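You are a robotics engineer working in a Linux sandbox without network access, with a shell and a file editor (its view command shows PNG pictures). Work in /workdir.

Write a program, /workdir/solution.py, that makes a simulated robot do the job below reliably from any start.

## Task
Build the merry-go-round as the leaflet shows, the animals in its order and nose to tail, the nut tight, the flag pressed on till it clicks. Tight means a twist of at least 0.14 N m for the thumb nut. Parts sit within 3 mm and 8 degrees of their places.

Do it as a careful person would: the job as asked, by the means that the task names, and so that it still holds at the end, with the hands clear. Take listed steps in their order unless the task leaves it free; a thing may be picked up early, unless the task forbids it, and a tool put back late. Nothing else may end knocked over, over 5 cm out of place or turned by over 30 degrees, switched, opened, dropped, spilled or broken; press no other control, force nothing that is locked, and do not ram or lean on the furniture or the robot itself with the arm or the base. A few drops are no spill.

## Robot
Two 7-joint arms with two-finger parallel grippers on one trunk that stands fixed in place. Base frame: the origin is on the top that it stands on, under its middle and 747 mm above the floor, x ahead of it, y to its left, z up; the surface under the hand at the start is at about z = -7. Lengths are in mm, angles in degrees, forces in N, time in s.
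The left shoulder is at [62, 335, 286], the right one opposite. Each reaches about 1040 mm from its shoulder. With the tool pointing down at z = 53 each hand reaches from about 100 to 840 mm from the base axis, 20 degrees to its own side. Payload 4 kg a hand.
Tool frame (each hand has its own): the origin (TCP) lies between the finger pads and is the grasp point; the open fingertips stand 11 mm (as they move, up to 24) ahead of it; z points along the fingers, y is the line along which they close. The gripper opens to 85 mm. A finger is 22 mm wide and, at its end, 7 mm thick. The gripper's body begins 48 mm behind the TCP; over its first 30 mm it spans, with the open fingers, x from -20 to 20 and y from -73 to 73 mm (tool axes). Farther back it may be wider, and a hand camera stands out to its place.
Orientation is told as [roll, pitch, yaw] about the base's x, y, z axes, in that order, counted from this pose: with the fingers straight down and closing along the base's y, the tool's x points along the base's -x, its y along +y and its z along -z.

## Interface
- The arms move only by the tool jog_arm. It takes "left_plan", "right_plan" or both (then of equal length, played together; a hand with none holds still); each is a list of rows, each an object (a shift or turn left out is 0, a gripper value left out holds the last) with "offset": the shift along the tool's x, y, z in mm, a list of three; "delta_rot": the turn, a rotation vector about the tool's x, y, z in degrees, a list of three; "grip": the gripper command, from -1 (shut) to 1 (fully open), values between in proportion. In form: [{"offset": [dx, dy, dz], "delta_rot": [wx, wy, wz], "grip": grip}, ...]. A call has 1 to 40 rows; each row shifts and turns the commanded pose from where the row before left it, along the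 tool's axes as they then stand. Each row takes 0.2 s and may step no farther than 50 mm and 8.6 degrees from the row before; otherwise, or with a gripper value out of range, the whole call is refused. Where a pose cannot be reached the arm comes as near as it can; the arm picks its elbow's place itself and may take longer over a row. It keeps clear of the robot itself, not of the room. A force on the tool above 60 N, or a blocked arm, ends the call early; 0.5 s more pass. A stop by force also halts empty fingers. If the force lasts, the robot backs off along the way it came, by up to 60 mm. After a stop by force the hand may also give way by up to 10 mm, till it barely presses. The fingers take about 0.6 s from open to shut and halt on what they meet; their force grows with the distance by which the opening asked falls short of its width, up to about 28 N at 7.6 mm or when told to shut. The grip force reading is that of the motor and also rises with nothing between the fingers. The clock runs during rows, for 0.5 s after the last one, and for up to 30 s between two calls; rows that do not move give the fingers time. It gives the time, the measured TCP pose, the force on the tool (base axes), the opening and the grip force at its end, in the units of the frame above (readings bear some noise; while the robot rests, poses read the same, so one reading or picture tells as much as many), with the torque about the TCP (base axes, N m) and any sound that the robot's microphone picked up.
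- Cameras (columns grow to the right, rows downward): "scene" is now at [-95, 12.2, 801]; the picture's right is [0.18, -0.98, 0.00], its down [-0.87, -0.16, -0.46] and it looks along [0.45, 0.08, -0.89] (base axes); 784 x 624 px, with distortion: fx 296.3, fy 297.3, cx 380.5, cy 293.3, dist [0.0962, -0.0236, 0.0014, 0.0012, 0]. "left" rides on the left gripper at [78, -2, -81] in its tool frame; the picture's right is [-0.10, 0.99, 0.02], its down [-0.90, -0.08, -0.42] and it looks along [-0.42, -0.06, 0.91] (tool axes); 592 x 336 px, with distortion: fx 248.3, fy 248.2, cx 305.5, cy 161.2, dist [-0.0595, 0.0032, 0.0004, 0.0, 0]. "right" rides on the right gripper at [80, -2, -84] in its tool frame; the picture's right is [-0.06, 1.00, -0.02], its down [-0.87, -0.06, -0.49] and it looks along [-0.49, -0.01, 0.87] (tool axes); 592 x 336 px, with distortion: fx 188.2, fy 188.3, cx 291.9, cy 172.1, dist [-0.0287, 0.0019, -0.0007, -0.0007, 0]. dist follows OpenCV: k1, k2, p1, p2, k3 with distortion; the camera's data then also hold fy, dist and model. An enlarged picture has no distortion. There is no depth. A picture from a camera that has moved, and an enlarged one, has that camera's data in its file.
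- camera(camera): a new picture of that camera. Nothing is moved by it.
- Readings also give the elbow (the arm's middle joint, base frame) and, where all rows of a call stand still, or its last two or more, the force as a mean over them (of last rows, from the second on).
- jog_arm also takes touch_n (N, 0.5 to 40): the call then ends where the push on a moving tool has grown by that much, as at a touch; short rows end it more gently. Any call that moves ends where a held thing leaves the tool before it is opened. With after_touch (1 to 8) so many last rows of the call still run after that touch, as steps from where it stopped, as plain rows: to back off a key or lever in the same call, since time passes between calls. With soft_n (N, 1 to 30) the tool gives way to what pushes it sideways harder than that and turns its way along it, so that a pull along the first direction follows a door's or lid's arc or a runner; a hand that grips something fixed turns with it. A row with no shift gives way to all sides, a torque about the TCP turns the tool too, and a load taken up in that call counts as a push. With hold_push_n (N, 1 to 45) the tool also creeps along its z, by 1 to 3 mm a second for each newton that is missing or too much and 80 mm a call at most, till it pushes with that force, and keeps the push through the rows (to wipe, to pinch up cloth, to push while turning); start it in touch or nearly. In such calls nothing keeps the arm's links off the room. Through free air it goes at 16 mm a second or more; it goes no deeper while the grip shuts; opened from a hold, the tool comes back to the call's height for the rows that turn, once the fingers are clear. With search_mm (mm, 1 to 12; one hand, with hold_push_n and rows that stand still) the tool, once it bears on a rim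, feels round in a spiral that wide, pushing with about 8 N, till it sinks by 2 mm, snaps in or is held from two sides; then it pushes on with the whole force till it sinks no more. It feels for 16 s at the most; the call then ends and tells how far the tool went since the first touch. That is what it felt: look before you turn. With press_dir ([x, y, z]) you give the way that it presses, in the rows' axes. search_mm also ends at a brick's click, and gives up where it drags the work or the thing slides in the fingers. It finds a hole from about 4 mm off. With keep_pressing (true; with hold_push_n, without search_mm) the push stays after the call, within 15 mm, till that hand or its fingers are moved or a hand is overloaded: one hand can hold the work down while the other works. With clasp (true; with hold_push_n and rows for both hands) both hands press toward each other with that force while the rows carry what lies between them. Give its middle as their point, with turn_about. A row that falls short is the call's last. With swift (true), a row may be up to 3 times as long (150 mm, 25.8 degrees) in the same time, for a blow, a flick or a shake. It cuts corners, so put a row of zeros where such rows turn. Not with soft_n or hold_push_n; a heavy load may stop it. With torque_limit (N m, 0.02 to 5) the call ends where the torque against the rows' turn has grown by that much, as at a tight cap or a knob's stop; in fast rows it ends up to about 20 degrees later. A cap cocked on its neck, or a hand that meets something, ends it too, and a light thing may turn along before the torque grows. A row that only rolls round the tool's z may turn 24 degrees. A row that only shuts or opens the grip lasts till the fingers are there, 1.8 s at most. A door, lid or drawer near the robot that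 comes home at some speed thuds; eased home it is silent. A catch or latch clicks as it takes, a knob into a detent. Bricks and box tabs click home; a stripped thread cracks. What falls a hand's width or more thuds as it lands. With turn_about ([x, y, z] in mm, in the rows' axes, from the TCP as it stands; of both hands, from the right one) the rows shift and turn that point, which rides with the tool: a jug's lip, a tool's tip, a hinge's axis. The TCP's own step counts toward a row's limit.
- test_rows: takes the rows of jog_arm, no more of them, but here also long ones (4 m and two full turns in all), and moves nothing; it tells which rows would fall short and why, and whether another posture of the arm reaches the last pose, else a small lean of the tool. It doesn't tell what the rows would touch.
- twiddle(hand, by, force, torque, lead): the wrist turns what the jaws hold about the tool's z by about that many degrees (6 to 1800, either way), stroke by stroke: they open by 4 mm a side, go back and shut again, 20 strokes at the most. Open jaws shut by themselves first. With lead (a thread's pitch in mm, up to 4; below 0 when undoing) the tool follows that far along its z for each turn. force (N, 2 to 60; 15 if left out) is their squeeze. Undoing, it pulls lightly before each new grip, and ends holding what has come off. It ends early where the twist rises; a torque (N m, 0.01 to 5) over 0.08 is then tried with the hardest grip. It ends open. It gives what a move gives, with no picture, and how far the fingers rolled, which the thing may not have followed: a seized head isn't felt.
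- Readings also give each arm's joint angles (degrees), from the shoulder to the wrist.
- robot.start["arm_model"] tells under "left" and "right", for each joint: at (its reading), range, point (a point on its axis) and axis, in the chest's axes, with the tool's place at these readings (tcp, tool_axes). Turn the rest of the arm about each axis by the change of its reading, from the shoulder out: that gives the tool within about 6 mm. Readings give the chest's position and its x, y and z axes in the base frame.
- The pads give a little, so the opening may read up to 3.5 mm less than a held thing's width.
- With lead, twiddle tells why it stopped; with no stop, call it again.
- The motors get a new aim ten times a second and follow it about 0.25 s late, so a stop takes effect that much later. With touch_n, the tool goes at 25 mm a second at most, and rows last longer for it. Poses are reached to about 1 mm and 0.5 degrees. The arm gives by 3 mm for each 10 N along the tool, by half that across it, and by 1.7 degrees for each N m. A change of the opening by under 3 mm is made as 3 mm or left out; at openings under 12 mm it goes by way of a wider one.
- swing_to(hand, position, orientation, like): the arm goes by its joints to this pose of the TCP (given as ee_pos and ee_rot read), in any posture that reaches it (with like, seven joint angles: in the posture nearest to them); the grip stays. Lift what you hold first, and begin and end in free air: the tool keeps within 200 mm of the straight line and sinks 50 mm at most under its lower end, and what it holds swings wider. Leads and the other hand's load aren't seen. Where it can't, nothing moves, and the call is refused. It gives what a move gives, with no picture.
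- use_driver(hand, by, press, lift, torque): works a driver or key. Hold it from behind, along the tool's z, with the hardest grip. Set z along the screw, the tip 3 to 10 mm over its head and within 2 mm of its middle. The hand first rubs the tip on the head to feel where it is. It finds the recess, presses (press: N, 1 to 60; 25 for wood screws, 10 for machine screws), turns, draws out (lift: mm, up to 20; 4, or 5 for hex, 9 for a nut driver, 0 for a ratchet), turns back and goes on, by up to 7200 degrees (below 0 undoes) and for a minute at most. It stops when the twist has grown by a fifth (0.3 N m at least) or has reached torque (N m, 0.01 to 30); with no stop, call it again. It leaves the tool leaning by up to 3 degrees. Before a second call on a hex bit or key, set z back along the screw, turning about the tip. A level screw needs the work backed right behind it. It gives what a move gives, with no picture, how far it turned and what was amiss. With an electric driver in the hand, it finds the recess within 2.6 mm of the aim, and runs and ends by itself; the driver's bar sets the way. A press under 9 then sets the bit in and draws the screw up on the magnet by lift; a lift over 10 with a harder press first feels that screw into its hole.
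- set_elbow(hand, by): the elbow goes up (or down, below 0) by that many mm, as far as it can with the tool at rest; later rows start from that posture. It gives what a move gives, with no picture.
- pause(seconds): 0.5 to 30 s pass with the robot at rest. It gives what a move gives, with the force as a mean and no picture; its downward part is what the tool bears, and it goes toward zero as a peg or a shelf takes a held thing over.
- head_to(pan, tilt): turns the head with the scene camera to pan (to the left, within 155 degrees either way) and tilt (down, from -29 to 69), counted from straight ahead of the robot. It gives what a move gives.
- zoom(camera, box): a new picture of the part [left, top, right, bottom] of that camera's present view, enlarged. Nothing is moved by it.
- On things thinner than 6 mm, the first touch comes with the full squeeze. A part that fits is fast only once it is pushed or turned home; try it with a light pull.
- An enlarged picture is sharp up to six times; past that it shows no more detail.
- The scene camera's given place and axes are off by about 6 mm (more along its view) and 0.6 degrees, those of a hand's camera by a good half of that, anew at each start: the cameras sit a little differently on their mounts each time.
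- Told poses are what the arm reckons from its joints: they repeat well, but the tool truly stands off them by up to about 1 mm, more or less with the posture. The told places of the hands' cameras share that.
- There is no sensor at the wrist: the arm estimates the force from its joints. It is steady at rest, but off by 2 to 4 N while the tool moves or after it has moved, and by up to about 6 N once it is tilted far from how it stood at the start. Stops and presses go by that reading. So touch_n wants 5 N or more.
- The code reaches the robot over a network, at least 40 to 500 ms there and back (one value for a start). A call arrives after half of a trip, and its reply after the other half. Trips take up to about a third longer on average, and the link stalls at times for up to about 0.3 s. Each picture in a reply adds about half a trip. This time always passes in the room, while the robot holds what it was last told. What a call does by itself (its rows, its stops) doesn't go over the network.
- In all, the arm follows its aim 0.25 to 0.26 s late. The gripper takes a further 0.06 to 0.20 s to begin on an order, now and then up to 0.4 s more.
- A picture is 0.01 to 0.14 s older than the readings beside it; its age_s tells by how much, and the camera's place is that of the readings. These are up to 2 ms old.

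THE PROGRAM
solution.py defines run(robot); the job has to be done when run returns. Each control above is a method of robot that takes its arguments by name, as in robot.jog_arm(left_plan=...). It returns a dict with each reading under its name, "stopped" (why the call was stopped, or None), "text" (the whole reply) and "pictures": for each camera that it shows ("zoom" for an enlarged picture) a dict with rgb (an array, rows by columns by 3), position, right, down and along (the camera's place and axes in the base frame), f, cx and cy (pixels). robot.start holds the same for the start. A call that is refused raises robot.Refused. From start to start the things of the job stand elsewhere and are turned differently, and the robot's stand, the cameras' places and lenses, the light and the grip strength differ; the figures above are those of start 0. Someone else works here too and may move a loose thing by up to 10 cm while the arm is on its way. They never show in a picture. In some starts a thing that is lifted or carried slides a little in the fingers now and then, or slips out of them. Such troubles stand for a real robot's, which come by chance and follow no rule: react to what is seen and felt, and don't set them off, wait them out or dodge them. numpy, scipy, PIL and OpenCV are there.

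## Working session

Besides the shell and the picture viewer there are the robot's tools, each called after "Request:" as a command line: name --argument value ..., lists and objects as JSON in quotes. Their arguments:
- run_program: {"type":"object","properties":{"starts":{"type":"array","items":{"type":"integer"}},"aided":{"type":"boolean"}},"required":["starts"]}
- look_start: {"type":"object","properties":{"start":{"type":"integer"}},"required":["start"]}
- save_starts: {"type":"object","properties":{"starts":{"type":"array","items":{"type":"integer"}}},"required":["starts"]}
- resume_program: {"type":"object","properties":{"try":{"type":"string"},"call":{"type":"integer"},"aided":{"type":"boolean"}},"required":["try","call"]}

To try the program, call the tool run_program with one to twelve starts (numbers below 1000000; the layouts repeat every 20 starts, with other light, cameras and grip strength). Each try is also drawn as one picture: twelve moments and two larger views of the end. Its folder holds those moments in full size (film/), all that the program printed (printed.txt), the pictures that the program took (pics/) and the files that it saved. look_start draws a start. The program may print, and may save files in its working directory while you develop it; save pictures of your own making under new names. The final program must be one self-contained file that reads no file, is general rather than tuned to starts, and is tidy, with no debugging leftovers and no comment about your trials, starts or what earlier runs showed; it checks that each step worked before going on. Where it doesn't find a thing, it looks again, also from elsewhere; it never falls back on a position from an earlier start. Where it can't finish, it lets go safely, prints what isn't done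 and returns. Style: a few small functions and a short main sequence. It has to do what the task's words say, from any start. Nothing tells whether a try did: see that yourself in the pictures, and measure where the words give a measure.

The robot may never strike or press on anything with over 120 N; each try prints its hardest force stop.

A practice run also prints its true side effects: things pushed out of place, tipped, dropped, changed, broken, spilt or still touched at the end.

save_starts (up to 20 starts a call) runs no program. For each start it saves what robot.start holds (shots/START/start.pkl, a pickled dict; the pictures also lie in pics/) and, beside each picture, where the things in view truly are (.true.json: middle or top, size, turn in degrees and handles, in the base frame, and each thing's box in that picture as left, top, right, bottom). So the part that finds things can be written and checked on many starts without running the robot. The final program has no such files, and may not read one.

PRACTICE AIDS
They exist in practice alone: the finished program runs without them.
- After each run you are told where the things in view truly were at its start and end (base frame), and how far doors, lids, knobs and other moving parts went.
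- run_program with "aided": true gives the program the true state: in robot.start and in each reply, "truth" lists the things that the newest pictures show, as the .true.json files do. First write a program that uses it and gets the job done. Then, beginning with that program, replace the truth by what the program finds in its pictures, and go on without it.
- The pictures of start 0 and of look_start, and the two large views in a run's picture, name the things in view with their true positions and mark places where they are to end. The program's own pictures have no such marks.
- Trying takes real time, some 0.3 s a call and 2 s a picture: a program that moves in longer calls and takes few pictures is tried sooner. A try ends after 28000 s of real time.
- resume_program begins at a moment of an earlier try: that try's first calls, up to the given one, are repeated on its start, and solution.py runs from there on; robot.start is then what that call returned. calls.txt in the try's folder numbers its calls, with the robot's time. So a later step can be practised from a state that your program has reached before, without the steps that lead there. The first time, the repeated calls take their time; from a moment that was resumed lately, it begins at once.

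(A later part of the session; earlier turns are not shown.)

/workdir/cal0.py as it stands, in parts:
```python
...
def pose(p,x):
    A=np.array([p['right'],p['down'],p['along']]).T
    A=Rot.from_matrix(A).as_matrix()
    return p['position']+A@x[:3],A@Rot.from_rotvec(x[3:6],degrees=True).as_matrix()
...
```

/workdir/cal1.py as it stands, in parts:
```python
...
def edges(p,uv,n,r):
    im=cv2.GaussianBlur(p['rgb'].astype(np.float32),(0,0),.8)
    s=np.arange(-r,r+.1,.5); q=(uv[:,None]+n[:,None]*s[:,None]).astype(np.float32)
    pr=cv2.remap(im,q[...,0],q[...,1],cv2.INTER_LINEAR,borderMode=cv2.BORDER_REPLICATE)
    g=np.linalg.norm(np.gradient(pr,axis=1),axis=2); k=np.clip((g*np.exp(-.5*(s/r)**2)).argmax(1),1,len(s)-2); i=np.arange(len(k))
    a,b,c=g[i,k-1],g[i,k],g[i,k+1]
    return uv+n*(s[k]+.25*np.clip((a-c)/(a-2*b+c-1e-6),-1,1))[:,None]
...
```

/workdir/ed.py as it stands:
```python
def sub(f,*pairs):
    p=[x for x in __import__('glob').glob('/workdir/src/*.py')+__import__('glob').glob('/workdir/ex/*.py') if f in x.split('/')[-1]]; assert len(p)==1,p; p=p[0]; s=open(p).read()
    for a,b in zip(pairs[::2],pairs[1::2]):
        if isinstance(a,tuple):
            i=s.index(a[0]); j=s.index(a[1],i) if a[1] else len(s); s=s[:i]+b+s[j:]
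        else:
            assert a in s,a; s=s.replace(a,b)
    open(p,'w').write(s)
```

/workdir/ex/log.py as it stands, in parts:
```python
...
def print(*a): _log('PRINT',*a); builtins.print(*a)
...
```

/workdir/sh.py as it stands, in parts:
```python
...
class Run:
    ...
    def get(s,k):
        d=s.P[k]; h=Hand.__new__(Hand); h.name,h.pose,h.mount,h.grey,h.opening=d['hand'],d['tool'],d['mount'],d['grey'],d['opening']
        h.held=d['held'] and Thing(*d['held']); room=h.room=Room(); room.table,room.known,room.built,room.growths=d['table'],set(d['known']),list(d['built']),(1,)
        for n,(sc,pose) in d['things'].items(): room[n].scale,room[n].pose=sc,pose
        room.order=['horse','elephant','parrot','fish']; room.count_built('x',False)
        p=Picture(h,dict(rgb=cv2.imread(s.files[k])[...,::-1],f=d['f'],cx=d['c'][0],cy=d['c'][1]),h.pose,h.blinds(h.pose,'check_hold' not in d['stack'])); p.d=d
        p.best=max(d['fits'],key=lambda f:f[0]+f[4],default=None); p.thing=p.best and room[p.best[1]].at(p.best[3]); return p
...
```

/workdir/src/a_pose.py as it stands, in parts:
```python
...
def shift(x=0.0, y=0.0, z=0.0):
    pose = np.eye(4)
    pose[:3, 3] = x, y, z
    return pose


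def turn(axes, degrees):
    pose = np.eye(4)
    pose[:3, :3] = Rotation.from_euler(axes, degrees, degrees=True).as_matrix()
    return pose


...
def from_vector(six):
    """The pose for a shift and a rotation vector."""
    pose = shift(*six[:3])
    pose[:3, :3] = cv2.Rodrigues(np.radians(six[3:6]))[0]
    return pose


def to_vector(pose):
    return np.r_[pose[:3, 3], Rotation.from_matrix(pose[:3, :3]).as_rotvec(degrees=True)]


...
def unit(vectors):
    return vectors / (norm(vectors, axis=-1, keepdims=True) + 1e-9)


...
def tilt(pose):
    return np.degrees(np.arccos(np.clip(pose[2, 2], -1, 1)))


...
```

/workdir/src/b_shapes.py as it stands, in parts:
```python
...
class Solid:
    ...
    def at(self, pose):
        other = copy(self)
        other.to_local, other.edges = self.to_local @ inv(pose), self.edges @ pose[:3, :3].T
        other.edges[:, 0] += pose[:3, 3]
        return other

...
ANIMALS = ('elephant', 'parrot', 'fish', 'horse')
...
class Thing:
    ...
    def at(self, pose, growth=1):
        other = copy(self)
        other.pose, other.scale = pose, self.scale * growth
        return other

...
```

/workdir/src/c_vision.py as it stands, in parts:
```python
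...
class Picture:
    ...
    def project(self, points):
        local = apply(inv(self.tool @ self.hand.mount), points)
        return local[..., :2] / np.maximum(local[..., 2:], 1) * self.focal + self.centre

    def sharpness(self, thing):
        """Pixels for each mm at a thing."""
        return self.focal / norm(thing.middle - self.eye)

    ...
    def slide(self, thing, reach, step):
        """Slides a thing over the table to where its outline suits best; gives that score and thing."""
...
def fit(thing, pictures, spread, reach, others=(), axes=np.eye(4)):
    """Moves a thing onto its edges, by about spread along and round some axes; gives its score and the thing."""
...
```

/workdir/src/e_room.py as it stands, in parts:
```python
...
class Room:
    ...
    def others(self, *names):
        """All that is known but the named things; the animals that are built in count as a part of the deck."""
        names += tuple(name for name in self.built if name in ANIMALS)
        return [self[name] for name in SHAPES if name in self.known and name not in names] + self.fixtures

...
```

Request:
run_program --starts '[6]' --aided true

```text
start 6: the program ran to its end; ended at 210 s after 162 calls; force stops 0; side effects: none; picture: runs/031_start6/film.png
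truly, at the start (base frame, mm): merry-go-round base middle [195.0, 124.0, 68.0], turned -95.0 degrees; round deck middle [195.0, 480.0, 12.0], turned 85.0 degrees; cone roof middle [219.0, 315.0, 14.0], turned 155.0 degrees; wooden horse middle [323.0, -145.0, 25.0], turned -176.0 degrees; wooden elephant middle [330.0, -212.0, 23.0], turned 4.0 degrees; wooden parrot middle [314.0, -12.0, 24.0], turned 4.0 degrees; wooden fish middle [319.0, -78.0, 24.0], turned 7.0 degrees; brass collar middle [169.0, -299.0, -4.0], turned -74.0 degrees; wooden column middle [243.0, -102.0, 25.0], turned 91.0 degrees; thumb nut middle [312.0, 59.0, -3.0], turned 11.0 degrees; wooden flag middle [152.0, -192.0, 3.0], turned 104.0 degrees; leaflet middle [492.0, 124.0, 124.0], turned -81.0 degrees; printed napkin middle [529.0, -267.0, 24.0], its own corners [[565.0, -242.0, -1.0], [549.0, -340.0, 5.0], [447.0, -223.0, 35.0], [519.0, -184.0, -9.0]], 18% lying open; plywood rack middle [283.0, -114.0, -2.0], turned -86.0 degrees; plywood board middle [242.0, 411.0, -5.0], turned -83.0 degrees
truly, at the end (base frame, mm): merry-go-round base middle [195.0, 124.0, 68.0], turned -95.0 degrees; round deck middle [195.0, 480.0, 12.0], turned 85.0 degrees; cone roof middle [219.0, 315.0, 14.0], turned 155.0 degrees; wooden horse middle [323.0, -145.0, 25.0], turned -176.0 degrees; wooden elephant middle [330.0, -212.0, 23.0], turned 4.0 degrees; wooden parrot middle [314.0, -12.0, 24.0], turned 4.0 degrees; wooden fish middle [319.0, -78.0, 24.0], turned 7.0 degrees; brass collar middle [169.0, -299.0, -4.0], turned -74.0 degrees; wooden column middle [243.0, -102.0, 25.0], turned 91.0 degrees; thumb nut middle [312.0, 59.0, -3.0], turned 11.0 degrees; wooden flag middle [152.0, -192.0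, 3.0], turned 104.0 degrees; plywood rack middle [283.0, -114.0, -2.0], turned -86.0 degrees; printed napkin middle [529.0, -267.0, 24.0], its own corners [[565.0, -242.0, -1.0], [549.0, -340.0, 5.0], [447.0, -223.0, 35.0], [519.0, -184.0, -9.0]], 18% lying open; leaflet middle [492.0, 124.0, 124.0], turned -81.0 degrees; yellow t-shirt middle [473.0, 539.0, 27.0], its own corners (two of the hem, then the upper outer ends) [[552.0, 548.0, -3.0], [481.0, 535.0, -3.0], [419.0, 634.0, -4.0], [532.0, 465.0, -4.0]], the middle of its top edge [388.0, 557.0, 0.0], 20% lying open; plastic tub middle [476.0, 548.0, 38.0], turned -87.0 degrees
```

```bash
cd /workdir; cat runs/031*/log.txt | sed 's/  */ /g; s/\[ /[/g; s/ \]/]/g; s/0\././g'
```

```text
still [-.4 -.6] [-.4 -.6] [-.4 -.6] [-.4 -.6] [-.4 -.6]
down [-.6 -.5] [-.3 -.4] [-.2 -.1] [-.1 -.4] [.2 -.2] [-.1 -.3]
up [. -.3] feel [-.5 -.2] [-.1 .] [-. .1] [-.2 -.1] [-.2 .] [-.2 -.2] up [-.2 -.3]
down [-.3 -.3] [-.1 -.5] [-.3 -.2] [.1 -.2] [.2 .1] [-.1 -.]
up [-.2 -.1] feel [-. .1] [.1 .2] [.2 .1] [.2 .1] [.1 .1] [-.1 .1] up [.1 -.4]
y [.1 -.3] [.1 -.3] [.2 .8] [.1 .6] [.2 1.4] [.2 1.1] [.2 1.1] [.2 1.1] [.1 -.5] [.2 -.4]
fine [.1 -.4] [.1 -.4] [.1 -.3] [.1 -.3] [.1 -.2] [.1 -.3] [.1 -.3] [.1 -.4]
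still [.8 -.4] [.7 -.4] [.7 -.4] [.7 -.4] [.7 -.4]
down [.5 -.2] [.9 -.2] [.2 -.8] [.3 -.5] [.4 -.6] [.3 -.4]
up [.8 -1.] feel [.7 -1.] [.9 -.8] [1. -.7] [1. -.8] [1.1 -.6] [.3 -.3] up [. -.3]
down [1. -.3] [.6 -.6] [.4 -.6] [.3 -.8] [.3 -.8] [.4 -.9]
up [.8 -1.6] feel [.8 -1.5] [.9 -1.2] [.7 -1.6] [.6 -1.2] [.8 -1.2] [.7 -1.1] up [.5 -1.3]
y [.6 -1.3] [. -.4] [.9 .1] [.8 .1] [.8 .1] [.8 .1] [.9 .1] [.8 .1] [.8 -.8] [.7 -.7]
fine [.7 -.7] [.7 -.6] [.7 -.6] [.6 -.5] [.6 -.5] [.6 -.7] [.6 -.7] [.6 -.7]
still [-.3 -.7] [-.1 -.6] [-.2 -.6] [-.2 -.6] [-.2 -.6]
down [.1 -.5] [-.4 -.6] [-.3 -.9] [-.2 -.7] [-.5 -.3] [-.4 -.4]
up [-.6 -1.] feel [-.5 -.8] [-.3 -.7] [-.6 -.4] [-.3 -.3] [-.3 -.4] [. -.1] up [-.1 -1.2]
down [.4 -.6] [-.3 .2] [-.3 -.6] [-.2 -.5] [-.4 -.3] [-.1 -.6]
up [-.4 -.8] feel [.2 -.5] [.1 -.4] [.1 -.5] [.2 -.4] [. -.4] [.1 -.1] up [.7 -.7]
y [.5 -.8] [.5 -.8] [1.1 .] [.2 .9] [.3 .9] [.3 .9] [.3 .9] [1. -.1] [.3 -.6] [.5 -.4]
fine [.5 -.3] [.3 -.4] [.5 -.5] [.5 -.4] [.5 -.4] [.4 -.4] [.5 -.4] [.4 -.5]
```

```bash
cd /workdir && cat > t27.py <<'EOF'
from sh import *
for s in (19,4,13,15):
  r=Run(29,s)
  for k,d in enumerate(r.P):
    if d['stack'][-2:]==['place','glance'] and d['held'] and d['held'][0] in ANIMALS and d['fits'][0][1]=='deck':
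        p=r.get(k); t=p.thing; room=p.hand.room; O=room.others('deck'); held=p.hand.held.at(p.tool@p.hand.held.pose)
        rad=unit((held.middle-t.pose[:3,3])*[1,1,0]); B=np.array([rad,[-rad[1],rad[0],0],[0,0,1]])
        _,f=fit(t,[p],(3,3,5,0,0,2),1,O); _,g=fit(t,[p],(3,3,5,2,2,2),1,O)
        T=d['truth']; e=t.pose[:3,3]+[0,0,14*t.scale]-T['deck']['centre']; a=held.middle-T[held.name]['centre']
        print(s,k,'eye',(B@(p.eye-t.pose[:3,3])).round(),'deck err',(B@e).round(1),'animal',(B@a).round(1),'freez',(B@(f.pose-t.pose)[:3,3]).round(1),'tilt',(B@(g.pose-t.pose)[:3,3]).round(1),round(tilt(g.pose),1))
EOF
python t27.py | sed 's/  */ /g; s/\[ /[/g; s/ \]/]/g'
```

```text
19 92 eye [46. -127. 107.] deck err [0. 0.4 -0.7] animal [0.1 0.7 -0.2] freez [0. -0.1 0.1] tilt [0.1 -0.2 0.2] 0.1
19 115 eye [40. 26. 178.] deck err [-0.6 -0.1 -0.6] animal [0.7 -0.4 0.7] freez [0.2 -0. 0.7] tilt [0.2 -0. 0.8] 0.1
19 120 eye [43. 9. 185.] deck err [-0.6 -0. -0.6] animal [-0.3 0. 0.] freez [-0. 0. 0.] tilt [-0. 0. -0.] 0.1
19 125 eye [43. 9. 183.] deck err [-0.3 0.4 -0.6] animal [0.3 0.7 -0.6] freez [-0. 0. -0.1] tilt [0. -0. 0.1] 0.2
4 77 eye [56. -115. 141.] deck err [0.1 0.1 -0.2] animal [-0.2 0.5 0.3] freez [-0.1 0.2 -0.4] tilt [-0. 0.2 -0.2] 0.3
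4 88 eye [58. -27. 187.] deck err [0.9 -0.5 -0.2] animal [0.5 0.6 0.5] freez [0. 0. 0.1] tilt [0. 0.3 0.1] 0.5
4 93 eye [58. -24. 188.] deck err [0. 0.1 -0.2] animal [0.7 1. -0.] freez [-0. -0. -0.1] tilt [0.1 0.2 0.] 0.5
4 107 eye [59. -22. 186.] deck err [0.2 0.7 0.5] animal [0. 0.4 0.9] freez [-0.2 -0.1 -0.4] tilt [-0.1 -0. -0.3] 0.2
4 118 eye [49. 32. 187.] deck err [-0.2 0.2 0.5] animal [0.7 0.2 0.1] freez [-0.2 0. -0.5] tilt [-0.4 0. -0.5] 0.2
13 89 eye [46. 22. 187.] deck err [-0.5 -0.1 1.1] animal [-0.5 -0.1 0.8] freez [-0.2 -0. -0.8] tilt [-0.2 -0. -0.8] 0.1
13 106 eye [56. 125. 113.] deck err [0.5 2.1 1.3] animal [0.3 1. 2.3] freez [-0.5 -1.4 -1.2] tilt [-0.6 -1.6 -1.3] 0.4
13 111 eye [53. 125. 112.] deck err [0.4 1.4 1.3] animal [0.2 1. 0.6] freez [-0.2 -0.5 -0.5] tilt [-0.3 -0.7 -0.6] 0.3
13 125 eye [48. -23. 186.] deck err [1.3 -0.8 1.1] animal [0.5 -0.4 1.5] freez [-0.2 -0.1 -0.5] tilt [-0.1 0. -0.5] 0.3
13 136 eye [44. 24. 187.] deck err [-0.5 -1.1 1.1] animal [-0.6 -1. 0.7] freez [-0.3 0. -0.7] tilt [-0.5 0. -0.8] 0.4
15 73 eye [47. 25. 188.] deck err [-0.5 0.7 -1.4] animal [-0.1 0.4 -0.5] freez [-0. -0. -0.1] tilt [0. 0. 0.] 0.3
15 87 eye [53. 129. 113.] deck err [-0.3 0.1 -1.] animal [-0.7 0.3 -0.3] freez [-0.2 -0.7 -0.7] tilt [-0.2 -0.7 -0.7] 0.3
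15 101 eye [51. -24. 187.] deck err [0. -0.2 -0.9] animal [0.2 0.2 -0.5] freez [-0.1 -0. -0.3] tilt [-0. -0.1 -0.2] 0.2
15 112 eye [47. 26. 188.] deck err [-0.4 0.7 -0.9] animal [0.1 0.5 0.5] freez [-0.3 0. -0.7] tilt [-0.3 -0.1 -0.7] 0.3
```

```bash
cd /workdir && python - <<'EOF'
from ed import sub
sub('b_shapes','''        facing = (self.edges[:, 2:] * sight[:, None]).sum(2) > 0
        shown = np.flatnonzero(np.where(self.marked, facing.any(1), facing[:, 0] != facing[:, 1]))
''','''        facing = (self.edges[:, 2:] * sight[:, None]).sum(2)
        shown = np.flatnonzero(np.where(self.marked, facing.max(1) > 0.12, facing.prod(1) < 0))
''')
EOF
cat > t28.py <<'EOF'
from sh import *
r=Run(29,6); true=turn('ZY',[-170,112])
ups=[turn('XY',[roll,p]) for roll,n in ((0,12),(30,10),(-30,10),(60,6),(-60,6),(90,1),(-90,1)) for p in np.arange(n)*360/n]
ang=lambda t:int(norm(to_vector(inv(true)@t.pose)[3:]))
def spin(t,R): return t.at(shift(*t.middle)@R@shift(*-t.middle)@t.pose)
n=0
for k in range(85,200):
    d=r.P[k]
    if 'horse' not in d['truth'] or d['stack'][-1] not in('look','spot'): continue
    p=r.get(k); c=np.array(d['truth']['horse']['centre']); u=p.project(c)
    if norm(u-[296,168])>90: continue
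    room=p.hand.room; h=room['horse']; O=room.others('horse'); t0=time.time()
    mid=c+[5,-6,0]-unit(p.eye-c)*10
    G=[h.at(shift(*mid)@turn('z',y)@U@shift(*-h.box.mean(0)*h.scale)) for U in ups for y in range(0,360,20)]
    o=[k,d['stack'][-1],round(p.sharpness(G[0]),1),'true',round(fit(h.at(shift(*c)@true@shift(*-h.box.mean(0)*h.scale)),[p],(5,5,5,3,3,5),2.5,O)[0],2)]
    R=sorted((p.slide(g,15,3) for g in G),key=itemgetter(0))[::-1]; o+=['rank',next(i for i,(s,t) in enumerate(R) if ang(t)<25)]
    R=[max((p.slide(spin(t,from_vector(np.r_[0,0,0,v])),3.4,1.7) for v in product((-10,0,10),repeat=3)),key=itemgetter(0)) for s,t in R[:20]]
    R.sort(key=itemgetter(0),reverse=True); o+=[next((i for i,(s,t) in enumerate(R) if ang(t)<25),None)]
    F=sorted((fit(t,[p],(5,5,5,5,5,5),2.5,O) for s,t in R[:6]),key=itemgetter(0),reverse=True)
    print(*o,[(round(float(s),2),ang(t)) for s,t in F[:4]],int(time.time()-t0),flush=True); n+=1
    if n>13: break
EOF
python t28.py
```

```text
95 spot 2.3 true 0.17 rank 320 None [(0.38, 147), (0.38, 84), (0.34, 93), (0.29, 179)] 2
100 spot 2.3 true 0.16 rank 87 None [(0.37, 155), (0.33, 96), (0.33, 152), (0.32, 168)] 2
107 spot 2.7 true 0.69 rank 18 2 [(0.95, 179), (0.95, 179), (0.78, 131), (0.73, 179)] 2
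109 look 3.5 true 0.16 rank 268 None [(0.84, 179), (0.4, 119), (0.4, 170), (0.35, 157)] 2
111 spot 3.4 true 0.15 rank 238 None [(0.83, 179), (0.35, 153), (0.35, 135), (0.3, 124)] 2
117 spot 1.5 true 0.15 rank 452 None [(0.85, 178), (0.85, 178), (0.85, 178), (0.84, 177)] 2
118 spot 1.5 true 0.2 rank 357 None [(0.84, 178), (0.84, 178), (0.59, 160), (0.57, 175)] 2
121 spot 2.3 true 0.17 rank 258 None [(0.84, 179), (0.39, 148), (0.37, 132), (0.36, 145)] 2
123 spot 2.3 true 0.19 rank 229 None [(0.85, 179), (0.39, 146), (0.37, 131), (0.35, 153)] 2
126 spot 2.3 true 0.19 rank 113 None [(0.45, 172), (0.38, 88), (0.37, 123), (0.36, 156)] 2
131 spot 2.7 true 0.69 rank 11 4 [(0.95, 179), (0.95, 179), (0.83, 131), (0.8, 179)] 2
135 look 3.3 true 0.14 rank 216 None [(0.88, 179), (0.44, 149), (0.4, 142), (0.4, 111)] 2
143 spot 1.5 true 0.18 rank 282 None [(0.81, 179), (0.81, 178), (0.81, 178), (0.52, 174)] 2
147 spot 2.3 true 0.15 rank 377 None [(0.83, 179), (0.37, 101), (0.36, 145), (0.33, 88)] 2
```

```bash
cd /workdir && cat mk.sh && wc -l src/* && cat src/a_pose.py src/b_shapes.py src/c_vision.py
```

```text
cd /workdir; cat src/*.py "$@" > solution.py; python -m py_compile solution.py && wc -l solution.py
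  109 src/a_pose.py
  225 src/b_shapes.py
  151 src/c_vision.py
  123 src/e_room.py
  186 src/f_hand.py
  163 src/g_find.py
  286 src/h_build.py
   97 src/m_main.py
 1340 total
"""Builds the merry-go-round from its leaflet.

Every thing has a small solid model. Colour tells where to look for it, its edges in enlarged
pictures give its pose, and the same model keeps the hands clear of it.
Poses are 4 x 4 matrices; lengths are in mm, angles in degrees.
"""
from contextlib import contextmanager, suppress
from copy import copy
from functools import lru_cache
from itertools import product
from operator import itemgetter

import cv2
import numpy as np
from numpy.linalg import inv, norm
from scipy.optimize import least_squares, linear_sum_assignment
from scipy.spatial.transform import Rotation


class Trouble(Exception):
    """A step did not work out."""


# ---------------------------------------------------------------- poses and arm kinematics

def shift(x=0.0, y=0.0, z=0.0):
    pose = np.eye(4)
    pose[:3, 3] = x, y, z
    return pose


def turn(axes, degrees):
    pose = np.eye(4)
    pose[:3, :3] = Rotation.from_euler(axes, degrees, degrees=True).as_matrix()
    return pose


def orbit(point, degrees):
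    """A turn round the upright line through a point."""
    return shift(*point) @ turn('z', degrees) @ inv(shift(*point))


def from_vector(six):
    """The pose for a shift and a rotation vector."""
    pose = shift(*six[:3])
    pose[:3, :3] = cv2.Rodrigues(np.radians(six[3:6]))[0]
    return pose


def to_vector(pose):
    return np.r_[pose[:3, 3], Rotation.from_matrix(pose[:3, :3]).as_rotvec(degrees=True)]


def apply(pose, points):
    return np.asarray(points) @ pose[:3, :3].T + pose[:3, 3]


def unit(vectors):
    return vectors / (norm(vectors, axis=-1, keepdims=True) + 1e-9)


def bearing(vector):
    return np.degrees(np.arctan2(vector[1], vector[0]))


def tilt(pose):
    return np.degrees(np.arccos(np.clip(pose[2, 2], -1, 1)))


def level(pose):
    return shift(*pose[:3, 3]) @ turn('z', bearing(pose[:, 0]))


def scaled(pose, scale):
    return shift(*pose[:3, 3] * (scale - 1)) @ pose


def tool_at(point, yaw, lean):
    """A tool pose with the fingers down, leaning towards its camera (or away, below 0)."""
    return shift(*point) @ turn('yz', [180 - lean, yaw])


UPPER_ARM, FOREARM, WRIST = 420.8, 314.3, 309.5


def forward(shoulder, q):
    """The tool pose for six joint angles, with the elbow straight above the arm."""
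    return (shift(*shoulder) @ turn('ZY', q[:2]) @ shift(z=UPPER_ARM) @ turn('y', q[2])
            @ shift(z=FOREARM) @ turn('ZYZ', q[3:]) @ shift(z=WRIST) @ turn('z', 180))


def posture(shoulder, pose):
    """The six joint angles that give a tool pose."""
    wrist = apply(pose, [0, 0, -WRIST]) - shoulder
    span = np.clip(norm(wrist), 150, 730)
    bend = np.arccos((span ** 2 - UPPER_ARM ** 2 - FOREARM ** 2) / (2 * UPPER_ARM * FOREARM))
    pitch = np.degrees(np.arccos(unit(wrist)[2]) - np.arcsin(FOREARM * np.sin(bend) / span))
    pan, bend = bearing(wrist), np.degrees(bend)
    rest = turn('ZY', [pan, pitch + bend]).T[:3, :3] @ pose[:3, :3] * [-1, -1, 1]
    return np.array([pan, pitch, bend, bearing(rest[:, 2]), tilt(rest), bearing(rest[2] * [-1, 1, 1])])


def cheapest(options, surcharge):
    """The item of (cost, item) pairs that costs least with its surcharge; None if all cost infinitely much."""
    best = np.inf, None
    for cost, item in sorted(options, key=itemgetter(0)):
        if cost < best[0] - 0.3:
            best = min(best, (cost + surcharge(item), item), key=itemgetter(0))
    return best[1]

# ---------------------------------------------------------------- models of the things

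def pairs(*numbers):
    """Points of a plane, as complex numbers."""
    return np.reshape(numbers, (-1, 2)) @ [1, 1j]


def oval(x, z, long, short, angle=0):
    rim = np.exp(2j * np.pi * np.arange(14) / 14)
    return x + 1j * z + (long * rim.real + 1j * short * rim.imag) * np.exp(1j * np.radians(angle))


def rectangle(left, right, bottom, top):
    return pairs(left, bottom, right, bottom, right, top, left, top)


def upright(point, y=0.0):
    return np.array([point.real, y, point.imag])


def dots(outline, spacing):
    """Points along a closed outline, each with the direction of its side."""
    for start, side in zip(outline, np.roll(outline, -1) - outline):
        count = int(np.ceil(abs(side) / spacing))
        for k in range(count):
            yield start + side * (k + 0.5) / count, side / abs(side)


class Solid:
    """An anticlockwise outline in the x-z plane, spun round z or drawn out along y.

    Its edges are rows of point, direction and the normals of the two faces that meet there.
    Paint is a list of outlines on the flat faces; on a spun solid, a corner without a bend is paint.
    """

    def __init__(self, outline, thickness=None, paint=()):
        self.outline, self.thickness, self.to_local = outline, thickness, np.eye(4)
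        self.sides = np.roll(outline, -1) - outline
        normals = -1j * self.sides / abs(self.sides)
        corners = [[upright(v) for v in row] for row in zip(outline, np.roll(normals, 1), normals)]
        spacing = max(2, np.ptp(outline.real) / 25, np.ptp(outline.imag) / 25)
        rows = self.drawn_edges(corners, spacing, paint) if thickness else self.spun_edges(corners, spacing)
        self.edges = np.array(list(rows))

    def at(self, pose):
        other = copy(self)
        other.to_local, other.edges = self.to_local @ inv(pose), self.edges @ pose[:3, :3].T
        other.edges[:, 0] += pose[:3, 3]
        return other

    def spun_edges(self, corners, spacing):
        across = np.array([0, 1.0, 0])
        rings = [([point, across, a, b], int(np.clip(3 * point[0], 12, 72))) for point, a, b in corners if point[0]]
        for point, way in dots(self.outline, spacing):
            normal, bend = upright(-1j * way), across * way.imag * np.tan(np.pi / 48)
            if way.imag > 0.5:
                rings.append(([upright(point), upright(way), normal - bend, normal + bend], 48))
        for edge, count in rings:
            yield from np.array(edge) @ Rotation.from_euler('z', np.c_[:count] * 2 * np.pi / count).as_matrix()

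    def drawn_edges(self, corners, spacing, paint):
        across, half = np.array([0, 1.0, 0]), self.thickness / 2
        for (point, a, b), y in product(corners, (-0.6, 0, 0.6)):
            yield point + across * y * half, across, a, b
        for face, line in product((-1, 1), (self.outline, *paint)):
            for point, way in dots(line, spacing):
                other = upright(-1j * way) if line is self.outline else across * face
                yield upright(point, half * face), upright(way), across * face, other

    def distance(self, points):
        """How far points lie outside the solid (below 0 inside)."""
        x, y, z = apply(self.to_local, points).T
        offset = ((x if self.thickness else np.hypot(x, y)) + 1j * z)[:, None] - self.outline
        gap = abs(offset - np.clip((offset / self.sides).real, 0, 1) * self.sides).min(1)
        gap[np.angle(np.roll(offset, -1, 1) * offset.conj()).sum(1) > np.pi] *= -1
        if not self.thickness:
            return gap
        beside = abs(y) - self.thickness / 2
        return np.where((gap > 0) & (beside > 0), np.hypot(gap, beside), np.maximum(gap, beside))


def ring(radius, height, bore, stripes=()):
    return [Solid(np.r_[bore, radius + 1j * np.r_[0, stripes, height], bore + 1j * height])]


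def animal(saddle, eye, *body):
    foot = pairs(-4, 4, -12, 4, -12, 0, -7, 0, -7, -9, 7, -9, 7, 0, 12, 0, 12, 4, 4, 4)
    return [Solid(np.r_[foot, pairs(*body)], 10, [oval(*saddle), oval(*eye, 1.5, 1.5)[::2]])]


def slab(outline, height):
    """An outline in the x-y plane, drawn out downwards."""
    return Solid(outline, height).at(shift(z=-height / 2) @ turn('x', -90))


def block(length, width, height, top):
    return slab(rectangle(-length / 2, length / 2, -width / 2, width / 2), height).at(top)


SHEET = shift(z=9) @ turn('xz', [-31, -90])  # the leaflet leans back
DECK_SLOTS = [turn('z', 90 * k) @ shift(50, 0, 10) @ turn('z', 90) for k in range(4)]
RACK_SLOTS = [shift(40, y, 14) for y in (-105, -35, 35, 105)]
SHAPES = {
    'base': [Solid(pairs(0, 0, 77.6, 0, 77.6, 15.2, 77.2, 16, 76.2, 16.8, 68, 20, 4, 20, 4, 140, 3, 142,
                         3, 158.5, 1.5, 161, 0, 161))],
    'collar': ring(13, 10, 4.5),
    'deck': [Solid(pairs(4.4, 0, 71.9, 0, 71.9, 10, 15, 10, 15, 28, 4.4, 28))]
            + [block(15, 11, 9, slot) for slot in DECK_SLOTS],
    'column': ring(11, 44, 4.5, [6, 9, 20, 23, 34, 37]),
    'roof': [Solid(np.r_[4.4, 75, np.interp([75, 72, 66, 48, 45, 28, 24, 15], [15, 75], [15 + 20j, 75 + 4j]),
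                         15 + 32j, 4.4 + 32j])],
    'nut': ring(14, 13, 4.3),
    'flag': [Solid(pairs(3, 0, 9, 0, 9, 15, 1.8, 18.5, 1.8, 46, 0, 46, 0, 13, 3, 13)),
             Solid(pairs(1, 30, 21, 38, 1, 46), 2)],
    'horse': animal((-3, 30.4, 6, 4), (17, 43.3), 4, 20.3, 9.2, 22, 17.8, 11.1, 21.6, 12.8, 13.2, 25.6,
                    17.5, 38.7, 24, 36, 25.5, 39.9, 16.6, 48.2, 14.8, 48.2, 13, 52, 12, 47.5, 6.4, 34.4,
                    -3, 35.6, -10, 34.6, -15, 31.7, -24.6, 28.7, -23.6, 22.6, -17.2, 26.6, -16.8, 24.6,
                    -21.5, 12.5, -18, 10.7, -10, 21.3, -4, 20.2),
    'elephant': animal((-6.1, 34.6, 7.9, 7), (16.9, 38.4), 4, 20, 5, 20, 5.8, 10, 12.8, 10, 12.9, 26.8,
                       18.6, 28.2, 22, 16.8, 25.7, 17.6, 22.8, 36, 21.6, 41, 17.8, 45.4, 13, 47, 8.5, 45.6,
                       4.3, 42.2, -3.5, 44, -11, 42.7, -16, 40, -19.6, 35.8, -20.8, 31, -19.6, 26.3,
                       -17.8, 23.6, -16.8, 10.2, -9.9, 10.2, -9, 19, -4, 18),
    'parrot': animal((0, 28.3, 8.9, 4.5, 35), (15, 44.3), 4, 21, 7.5, 23.3, 11.5, 26.6, 14.2, 30.8,
                     15.2, 35.6, 19, 38.5, 23.7, 37.9, 23.7, 43.7, 19.3, 46.3, 17, 49.2, 13, 50.3, 9, 49.1,
                     6, 45.6, 5.5, 40.4, 0, 39.3, -5, 36.3, -9.3, 30, -11.3, 24.1, -25.4, 15, -23.7, 10.2,
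                     -9, 18.3, -4, 19),
    'fish': animal((2, 30.2, 6.9, 4.1, -15), (17, 33.2), 4, 20.6, 12, 21.5, 18.3, 23.8, 22.4, 27.4,
                   23.9, 31.5, 22.4, 35.8, 18.3, 39.3, 12, 41.6, 8, 42.2, -2.9, 49.4, -3.9, 41, -8.4, 39.3,
                   -13.4, 34.4, -24.7, 43.4, -22, 32, -24.7, 20.3, -13.4, 29, -12.4, 27.4, -8.4, 24, -4, 22.3),
    'rack': [block(150, 280, 14, shift(z=14))],
    'leaflet': [Solid(rectangle(-210, 210, 0, 297), 2, [rectangle(-200, 200, 10, 266), oval(121, 48, 32, 32)]).at(SHEET)],
}
ANIMALS = ('elephant', 'parrot', 'fish', 'horse')
RINGS = ('collar', 'column', 'nut')

# The patch of colour that gives a thing away: its hue (None for white), its radius and its place.
PATCHES = {
    'base': (223, 70, (0, 0, 18)), 'collar': (46, 12, (0, 0, 7)), 'deck': (46, 65, (0, 0, 10)),
    'column': (130, 12, (0, 0, 33)), 'roof': (358, 65, (0, 0, 12)), 'nut': (268, 13, (0, 0, 8)),
    'flag': (332, 10, (0, 0, 9)), 'horse': (None, 12, (0, 0, 30)), 'elephant': (226, 13, (0, 0, 30)),
    'parrot': (128, 13, (0, 0, 30)), 'fish': (22, 13, (0, 0, 30)), 'rack': (36, 80, (0, 0, 14)),
    'leaflet': (355, 35, apply(SHEET, (121, 0, 48))),
}


class Thing:
    """A model at its size, with the pose where it was last seen (None if that is not known)."""

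    def __init__(self, name, scale=1.0, pose=None, solids=None):
        self.name, self.scale, self.pose = name, scale, pose
        self.solids = solids or SHAPES[name]
        self.edges = np.concatenate([solid.edges for solid in self.solids])
        self.box = np.array([self.edges[:, 0].min(0), self.edges[:, 0].max(0)])
        self.cloud = self.edges[::len(self.edges) // 400 + 1, 0]
        if name in ('base', 'deck'):  # their striped rims show edges that the models do not have
            self.edges = self.edges[self.edges[:, 0, 2] > 9]
        bend = (unit(self.edges[:, 2]) * unit(self.edges[:, 3])).sum(1)
        self.marked = (bend < 0.8) | (bend > 0.9999)

    def at(self, pose, growth=1):
        other = copy(self)
        other.pose, other.scale = pose, self.scale * growth
        return other

    @property
    def middle(self):
        return apply(self.pose, self.box.mean(0) * self.scale)

    @property
    def size(self):
        return np.ptp(self.box, axis=0) * self.scale

    @property
    def points(self):
        return apply(self.pose, self.cloud * self.scale)

    def alike(self):
        """All the poses in which it takes up the same room."""
        if self.name in (*ANIMALS, 'rack', 'leaflet') or self.solids != SHAPES[self.name]:
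            return [self.pose]
        if self.name == 'deck':
            return [self.pose @ turn('z', yaw) for yaw in range(0, 360, 90)]
        ends = [self.pose]
        if self.name in RINGS:
            ends.append(self.pose @ shift(z=self.size[2]) @ turn('x', 180))
        return [shift(*end[:3, 3]) @ turn('ZYZ', [bearing(end[:, 2]), tilt(end), spin])
                for end, spin in product(ends, range(0, 360, 20)) if tilt(end) < 135]

    def resting_ways(self):
        """The poses in which it may stand or lie on a level top."""
        ways, yaws = [np.eye(4)], {'deck': range(0, 360, 4), 'rack': range(-40, 41, 4), 'leaflet': range(-32, 33, 4)}
        if self.name == 'flag':
            lying = (96, 76), (96, 128), (96, 180), (96, -128), (96, -76), (73, 80), (73, -80)
            ways = [shift(z=10 * self.scale) @ turn('YZ', angles) for angles in lying]
        elif self.name in ANIMALS:
            fallen = turn('x', -90), turn('x', 90), turn('y', -56), turn('y', 63)
            ways += [shift(z=-self.at(way).points[:, 2].min()) @ way for way in fallen]
        elif self.name in RINGS:
            ways = [shift(z=self.size[0] / 2) @ turn('y', 90)]
        elif self.name not in yaws:
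            return ways
        return [np.eye(4)] + [turn('z', yaw) @ way for yaw in yaws.get(self.name, range(0, 360, 12)) for way in ways]

    def distance(self, points, far):
        """How far points lie outside it; infinite for those that are clearly farther than far."""
        local = apply(inv(self.pose), points) / self.scale
        near = ((local > self.box[0] - far) & (local < self.box[1] + far)).all(-1)
        gap = np.full(near.shape, np.inf)
        if near.any():
            gap[near] = np.min([solid.distance(local[near]) for solid in self.solids], axis=0) * self.scale
        return gap

    def visible_edges(self, eye, others=(), most=2000):
        """Points and directions of at most so many edges that show from a place, in the model's own frame."""
        sight = unit(apply(inv(self.pose), eye) / self.scale - self.edges[:, 0])
        facing = (self.edges[:, 2:] * sight[:, None]).sum(2)
        shown = np.flatnonzero(np.where(self.marked, facing.max(1) > 0.12, facing.prod(1) < 0))
        shown = shown[np.linspace(0, len(shown) - 1, min(most, len(shown)), dtype=int)]
        edges, sight = self.edges[shown], sight[shown]
        steps = 1 + np.arange(14)[:, None] ** 1.7
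        rays = apply(self.pose, (edges[:, :1] + sight[:, None] * steps) * self.scale)
        free = np.all([thing.distance(rays, 0).min(1) > -0.1 for thing in (self, *others)], axis=0)
        return edges[free, 0], edges[free, 1]


# ---------------------------------------------------------------- seeing

def sample(image, pixels):
    pixels = np.float32(pixels)
    return cv2.remap(image, pixels[..., 0], pixels[..., 1], cv2.INTER_LINEAR)


def evened(normals):
    """Edge normals weighted so that rare directions count as much as common ones."""
    return normals @ np.linalg.cholesky(inv(normals.T @ normals + np.eye(2) / 2))


class Picture:
    """An enlarged, undistorted picture from a hand's camera; blinds are clouds of points that block its view."""

    def __init__(self, hand, data, tool, blinds):
        self.hand, self.tool = hand, tool
        self.focal, self.centre = data['f'], np.array([data['cx'], data['cy']])
        self.rgb = np.float32(data['rgb'] / hand.grey)
        self.fields = {}
        self.clear = np.ones(self.rgb.shape[:2], np.float32)
        for blind in blinds:
            cv2.fillConvexPoly(self.clear, cv2.convexHull(np.int32(self.project(blind))), 0)

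    @property
    def eye(self):
        return (self.tool @ self.hand.mount)[:3, 3]

    def project(self, points):
        local = apply(inv(self.tool @ self.hand.mount), points)
        return local[..., :2] / np.maximum(local[..., 2:], 1) * self.focal + self.centre

    def sharpness(self, thing):
        """Pixels for each mm at a thing."""
        return self.focal / norm(thing.middle - self.eye)

    def edge_strength(self, pixels, normals, blur, saturate):
        """How well the picture shows edges with these normals at these pixels."""
        blur = max(1, round(blur))
        if blur not in self.fields:
            smooth = cv2.GaussianBlur(3 * self.rgb - 2 * self.rgb.mean(2, keepdims=True), (0, 0), blur)
            slope = (np.gradient(smooth, axis=1) + 1j * np.gradient(smooth, axis=0)) * blur
            field = (slope ** 2).sum(2) * self.clear
            self.fields[blur] = np.float32(np.dstack([field.real, field.imag]))
        field = sample(self.fields[blur], pixels) @ [1, 1j]
        along = (field * (normals @ [1, -1j]) ** 2).real
        return along / (abs(field) + 0.025 ** 2) if saturate else along / np.sqrt(abs(field) + 1e-9)

    def outline(self, thing, others=(), most=2000):
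        """The edge points of a thing that this picture should show, their pixels and normals."""
        points, ways = thing.visible_edges(self.eye, others, most)
        pixels = self.project(apply(thing.pose, points * thing.scale))
        ahead = self.project(apply(thing.pose, (points + 0.1 * ways) * thing.scale)) - pixels
        shown = sample(self.clear, pixels[None])[0] > 0.9 if len(pixels) else []
        return points[shown], pixels[shown], unit(ahead[shown, ::-1] * [1, -1])

    def match(self, thing, reach, others=()):
        """Pairs the edge points of a thing with the best edges within reach (mm) of them."""
        points, pixels, normals = self.outline(thing, others)
        if len(points) < 10:
            return []
        reach = max(2.5, reach * self.sharpness(thing))
        steps = np.linspace(-reach, reach, 21)
        strength = self.edge_strength(pixels + normals * steps[:, None, None], normals, reach / 6, False)
        before, here, after = strength[:-2], strength[1:-1], strength[2:]
        peaks = here * (here > before) * (here >= after)
        best = (peaks * np.exp(-(steps[1:-1, None] / reach) ** 2)).argmax(0), np.arange(len(points))
        offset = steps[best[0] + 1] + reach / 20 * ((after - before) / (2 * here - before - after + 1e-9))[best]
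        found = peaks[best] > 0.012
        return [(self, points[found], (pixels + normals * offset[:, None])[found], normals[found] * 5 / reach)]

    def score(self, thing, others=()):
        """From 0 to 1: how much of a thing's outline shows where it is thought to be, in all directions."""
        points, pixels, normals = self.outline(thing, others)
        if len(points) < max(30, len(thing.visible_edges(self.eye)[0]) / 4):
            return 0
        steps = np.linspace(-1, 1, 3)[:, None, None] * max(1, 0.2 * self.sharpness(thing))
        strength = self.edge_strength(pixels + normals * steps, normals, 1, True).max(0)
        return np.linalg.eigvalsh(evened(normals).T * strength @ evened(normals)) @ [0.75, 0.25]

    def tint(self, thing):
        """The share of a thing's place in the picture that has its colour."""
        mask = np.zeros(self.clear.shape, np.uint8)
        cv2.fillConvexPoly(mask, cv2.convexHull(np.int32(self.outline(thing)[1])), 1)
        return likeness(self.rgb, thing.name)[mask > 0].mean()

    def slide(self, thing, reach, step):
        """Slides a thing over the table to where its outline suits best; gives that score and thing."""
        points, _, normals = self.outline(thing, most=200)
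        if len(points) < 30:
            return 0, thing
        moves = np.mgrid[-reach:reach + 0.1:step, -reach:reach + 0.1:step, :1].reshape(3, -1).T
        pixels = self.project(apply(thing.pose, points * thing.scale) + moves[:, None])
        strength = self.edge_strength(pixels, normals, 0.4 * step * self.sharpness(thing), True)
        scores = strength @ (evened(normals) ** 2).mean(1)
        return scores.max(), thing.at(shift(*moves[scores.argmax()]) @ thing.pose)


def likeness(rgb, name, leeway=18):
    """From 0 to 1 for each pixel: how like the colour of a thing it is."""
    hue, saturation, value = np.moveaxis(cv2.cvtColor(rgb, cv2.COLOR_RGB2HSV), 2, 0)
    if PATCHES[name][0] is None:
        return np.clip(rgb.min(2) - 0.4, 0, 1)
    pale = {'rack': 0.05, 'collar': 0.35, 'deck': 0.35, 'fish': 0.4}.get(name, 0.15)
    off = abs((hue - PATCHES[name][0] + 180) % 360 - 180) / (leeway if 10 < PATCHES[name][0] < 60 else 32)
    return np.clip(2 - 2 * off, 0, 1) * np.clip((saturation - pale) / 0.25, 0, 1) * (value > 0.15)


def solve(change, spread, matches):
    """The thing change(values) that lies best on matched edges; spread is how large the values may be."""
    def misfit(values):
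        thing, errors = change(values * spread), []
        for picture, points, pixels, normals in matches:
            errors.extend(((picture.project(apply(thing.pose, points * thing.scale)) - pixels) * normals).sum(1))
        return np.r_[np.sign(errors) * np.sqrt(np.log1p(np.square(errors))) / 2, values]
    return change(least_squares(misfit, np.zeros(len(spread)), max_nfev=2 * len(spread)).x * spread)


def fit(thing, pictures, spread, reach, others=(), axes=np.eye(4)):
    """Moves a thing onto its edges, by about spread along and round some axes; gives its score and the thing."""
    pivot = shift(*(thing.middle - axes[:3, 3])) @ axes
    rest = inv(pivot) @ thing.pose
    for within in np.geomspace(reach, 0.6, 5):
        matches = [match for picture in pictures for match in picture.match(thing, within, others)]
        thing = solve(lambda six: thing.at(pivot @ from_vector(six) @ rest), spread, matches)
    return np.mean([picture.score(thing, others) for picture in pictures]), thing


def nudge(thing, picture, reach, others=()):
    """Like fit, but only shifts the thing, and only across the line of sight."""
    sight = unit(thing.middle - picture.eye)
    axes = turn('ZY', [bearing(sight), np.degrees(np.arccos(sight[2]))])
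    return fit(thing, [picture], (2, 2, 0, 0, 0, 0), reach, others, axes)


SEEN = 0.62  # the score from which a thing counts as seen


def recognise(picture, guesses, reach, others):
    """Scores and things, best first, for those guesses at a thing that the picture bears out."""
    step = max(1.7, guesses[0].size.max() / 45)
    rough = sorted((picture.slide(guess, reach, step) for guess in guesses), key=itemgetter(0))
    fine = [fit(thing, [picture], (5, 5, 5, 3, 3, 5), 1.5 * step, others) for score, thing in rough[-6:] if score > 0.25]
    return sorted((pair for pair in fine if pair[0] > SEEN), key=itemgetter(0), reverse=True)


def crossing(eyes, points):
    """Where the lines of sight from eyes through points come nearest to each other."""
    across = [np.eye(3) - np.outer(way, way) for way in unit(np.subtract(points, eyes))]
    return np.linalg.lstsq(sum(across), sum(a @ point for a, point in zip(across, points)), rcond=None)[0]
```

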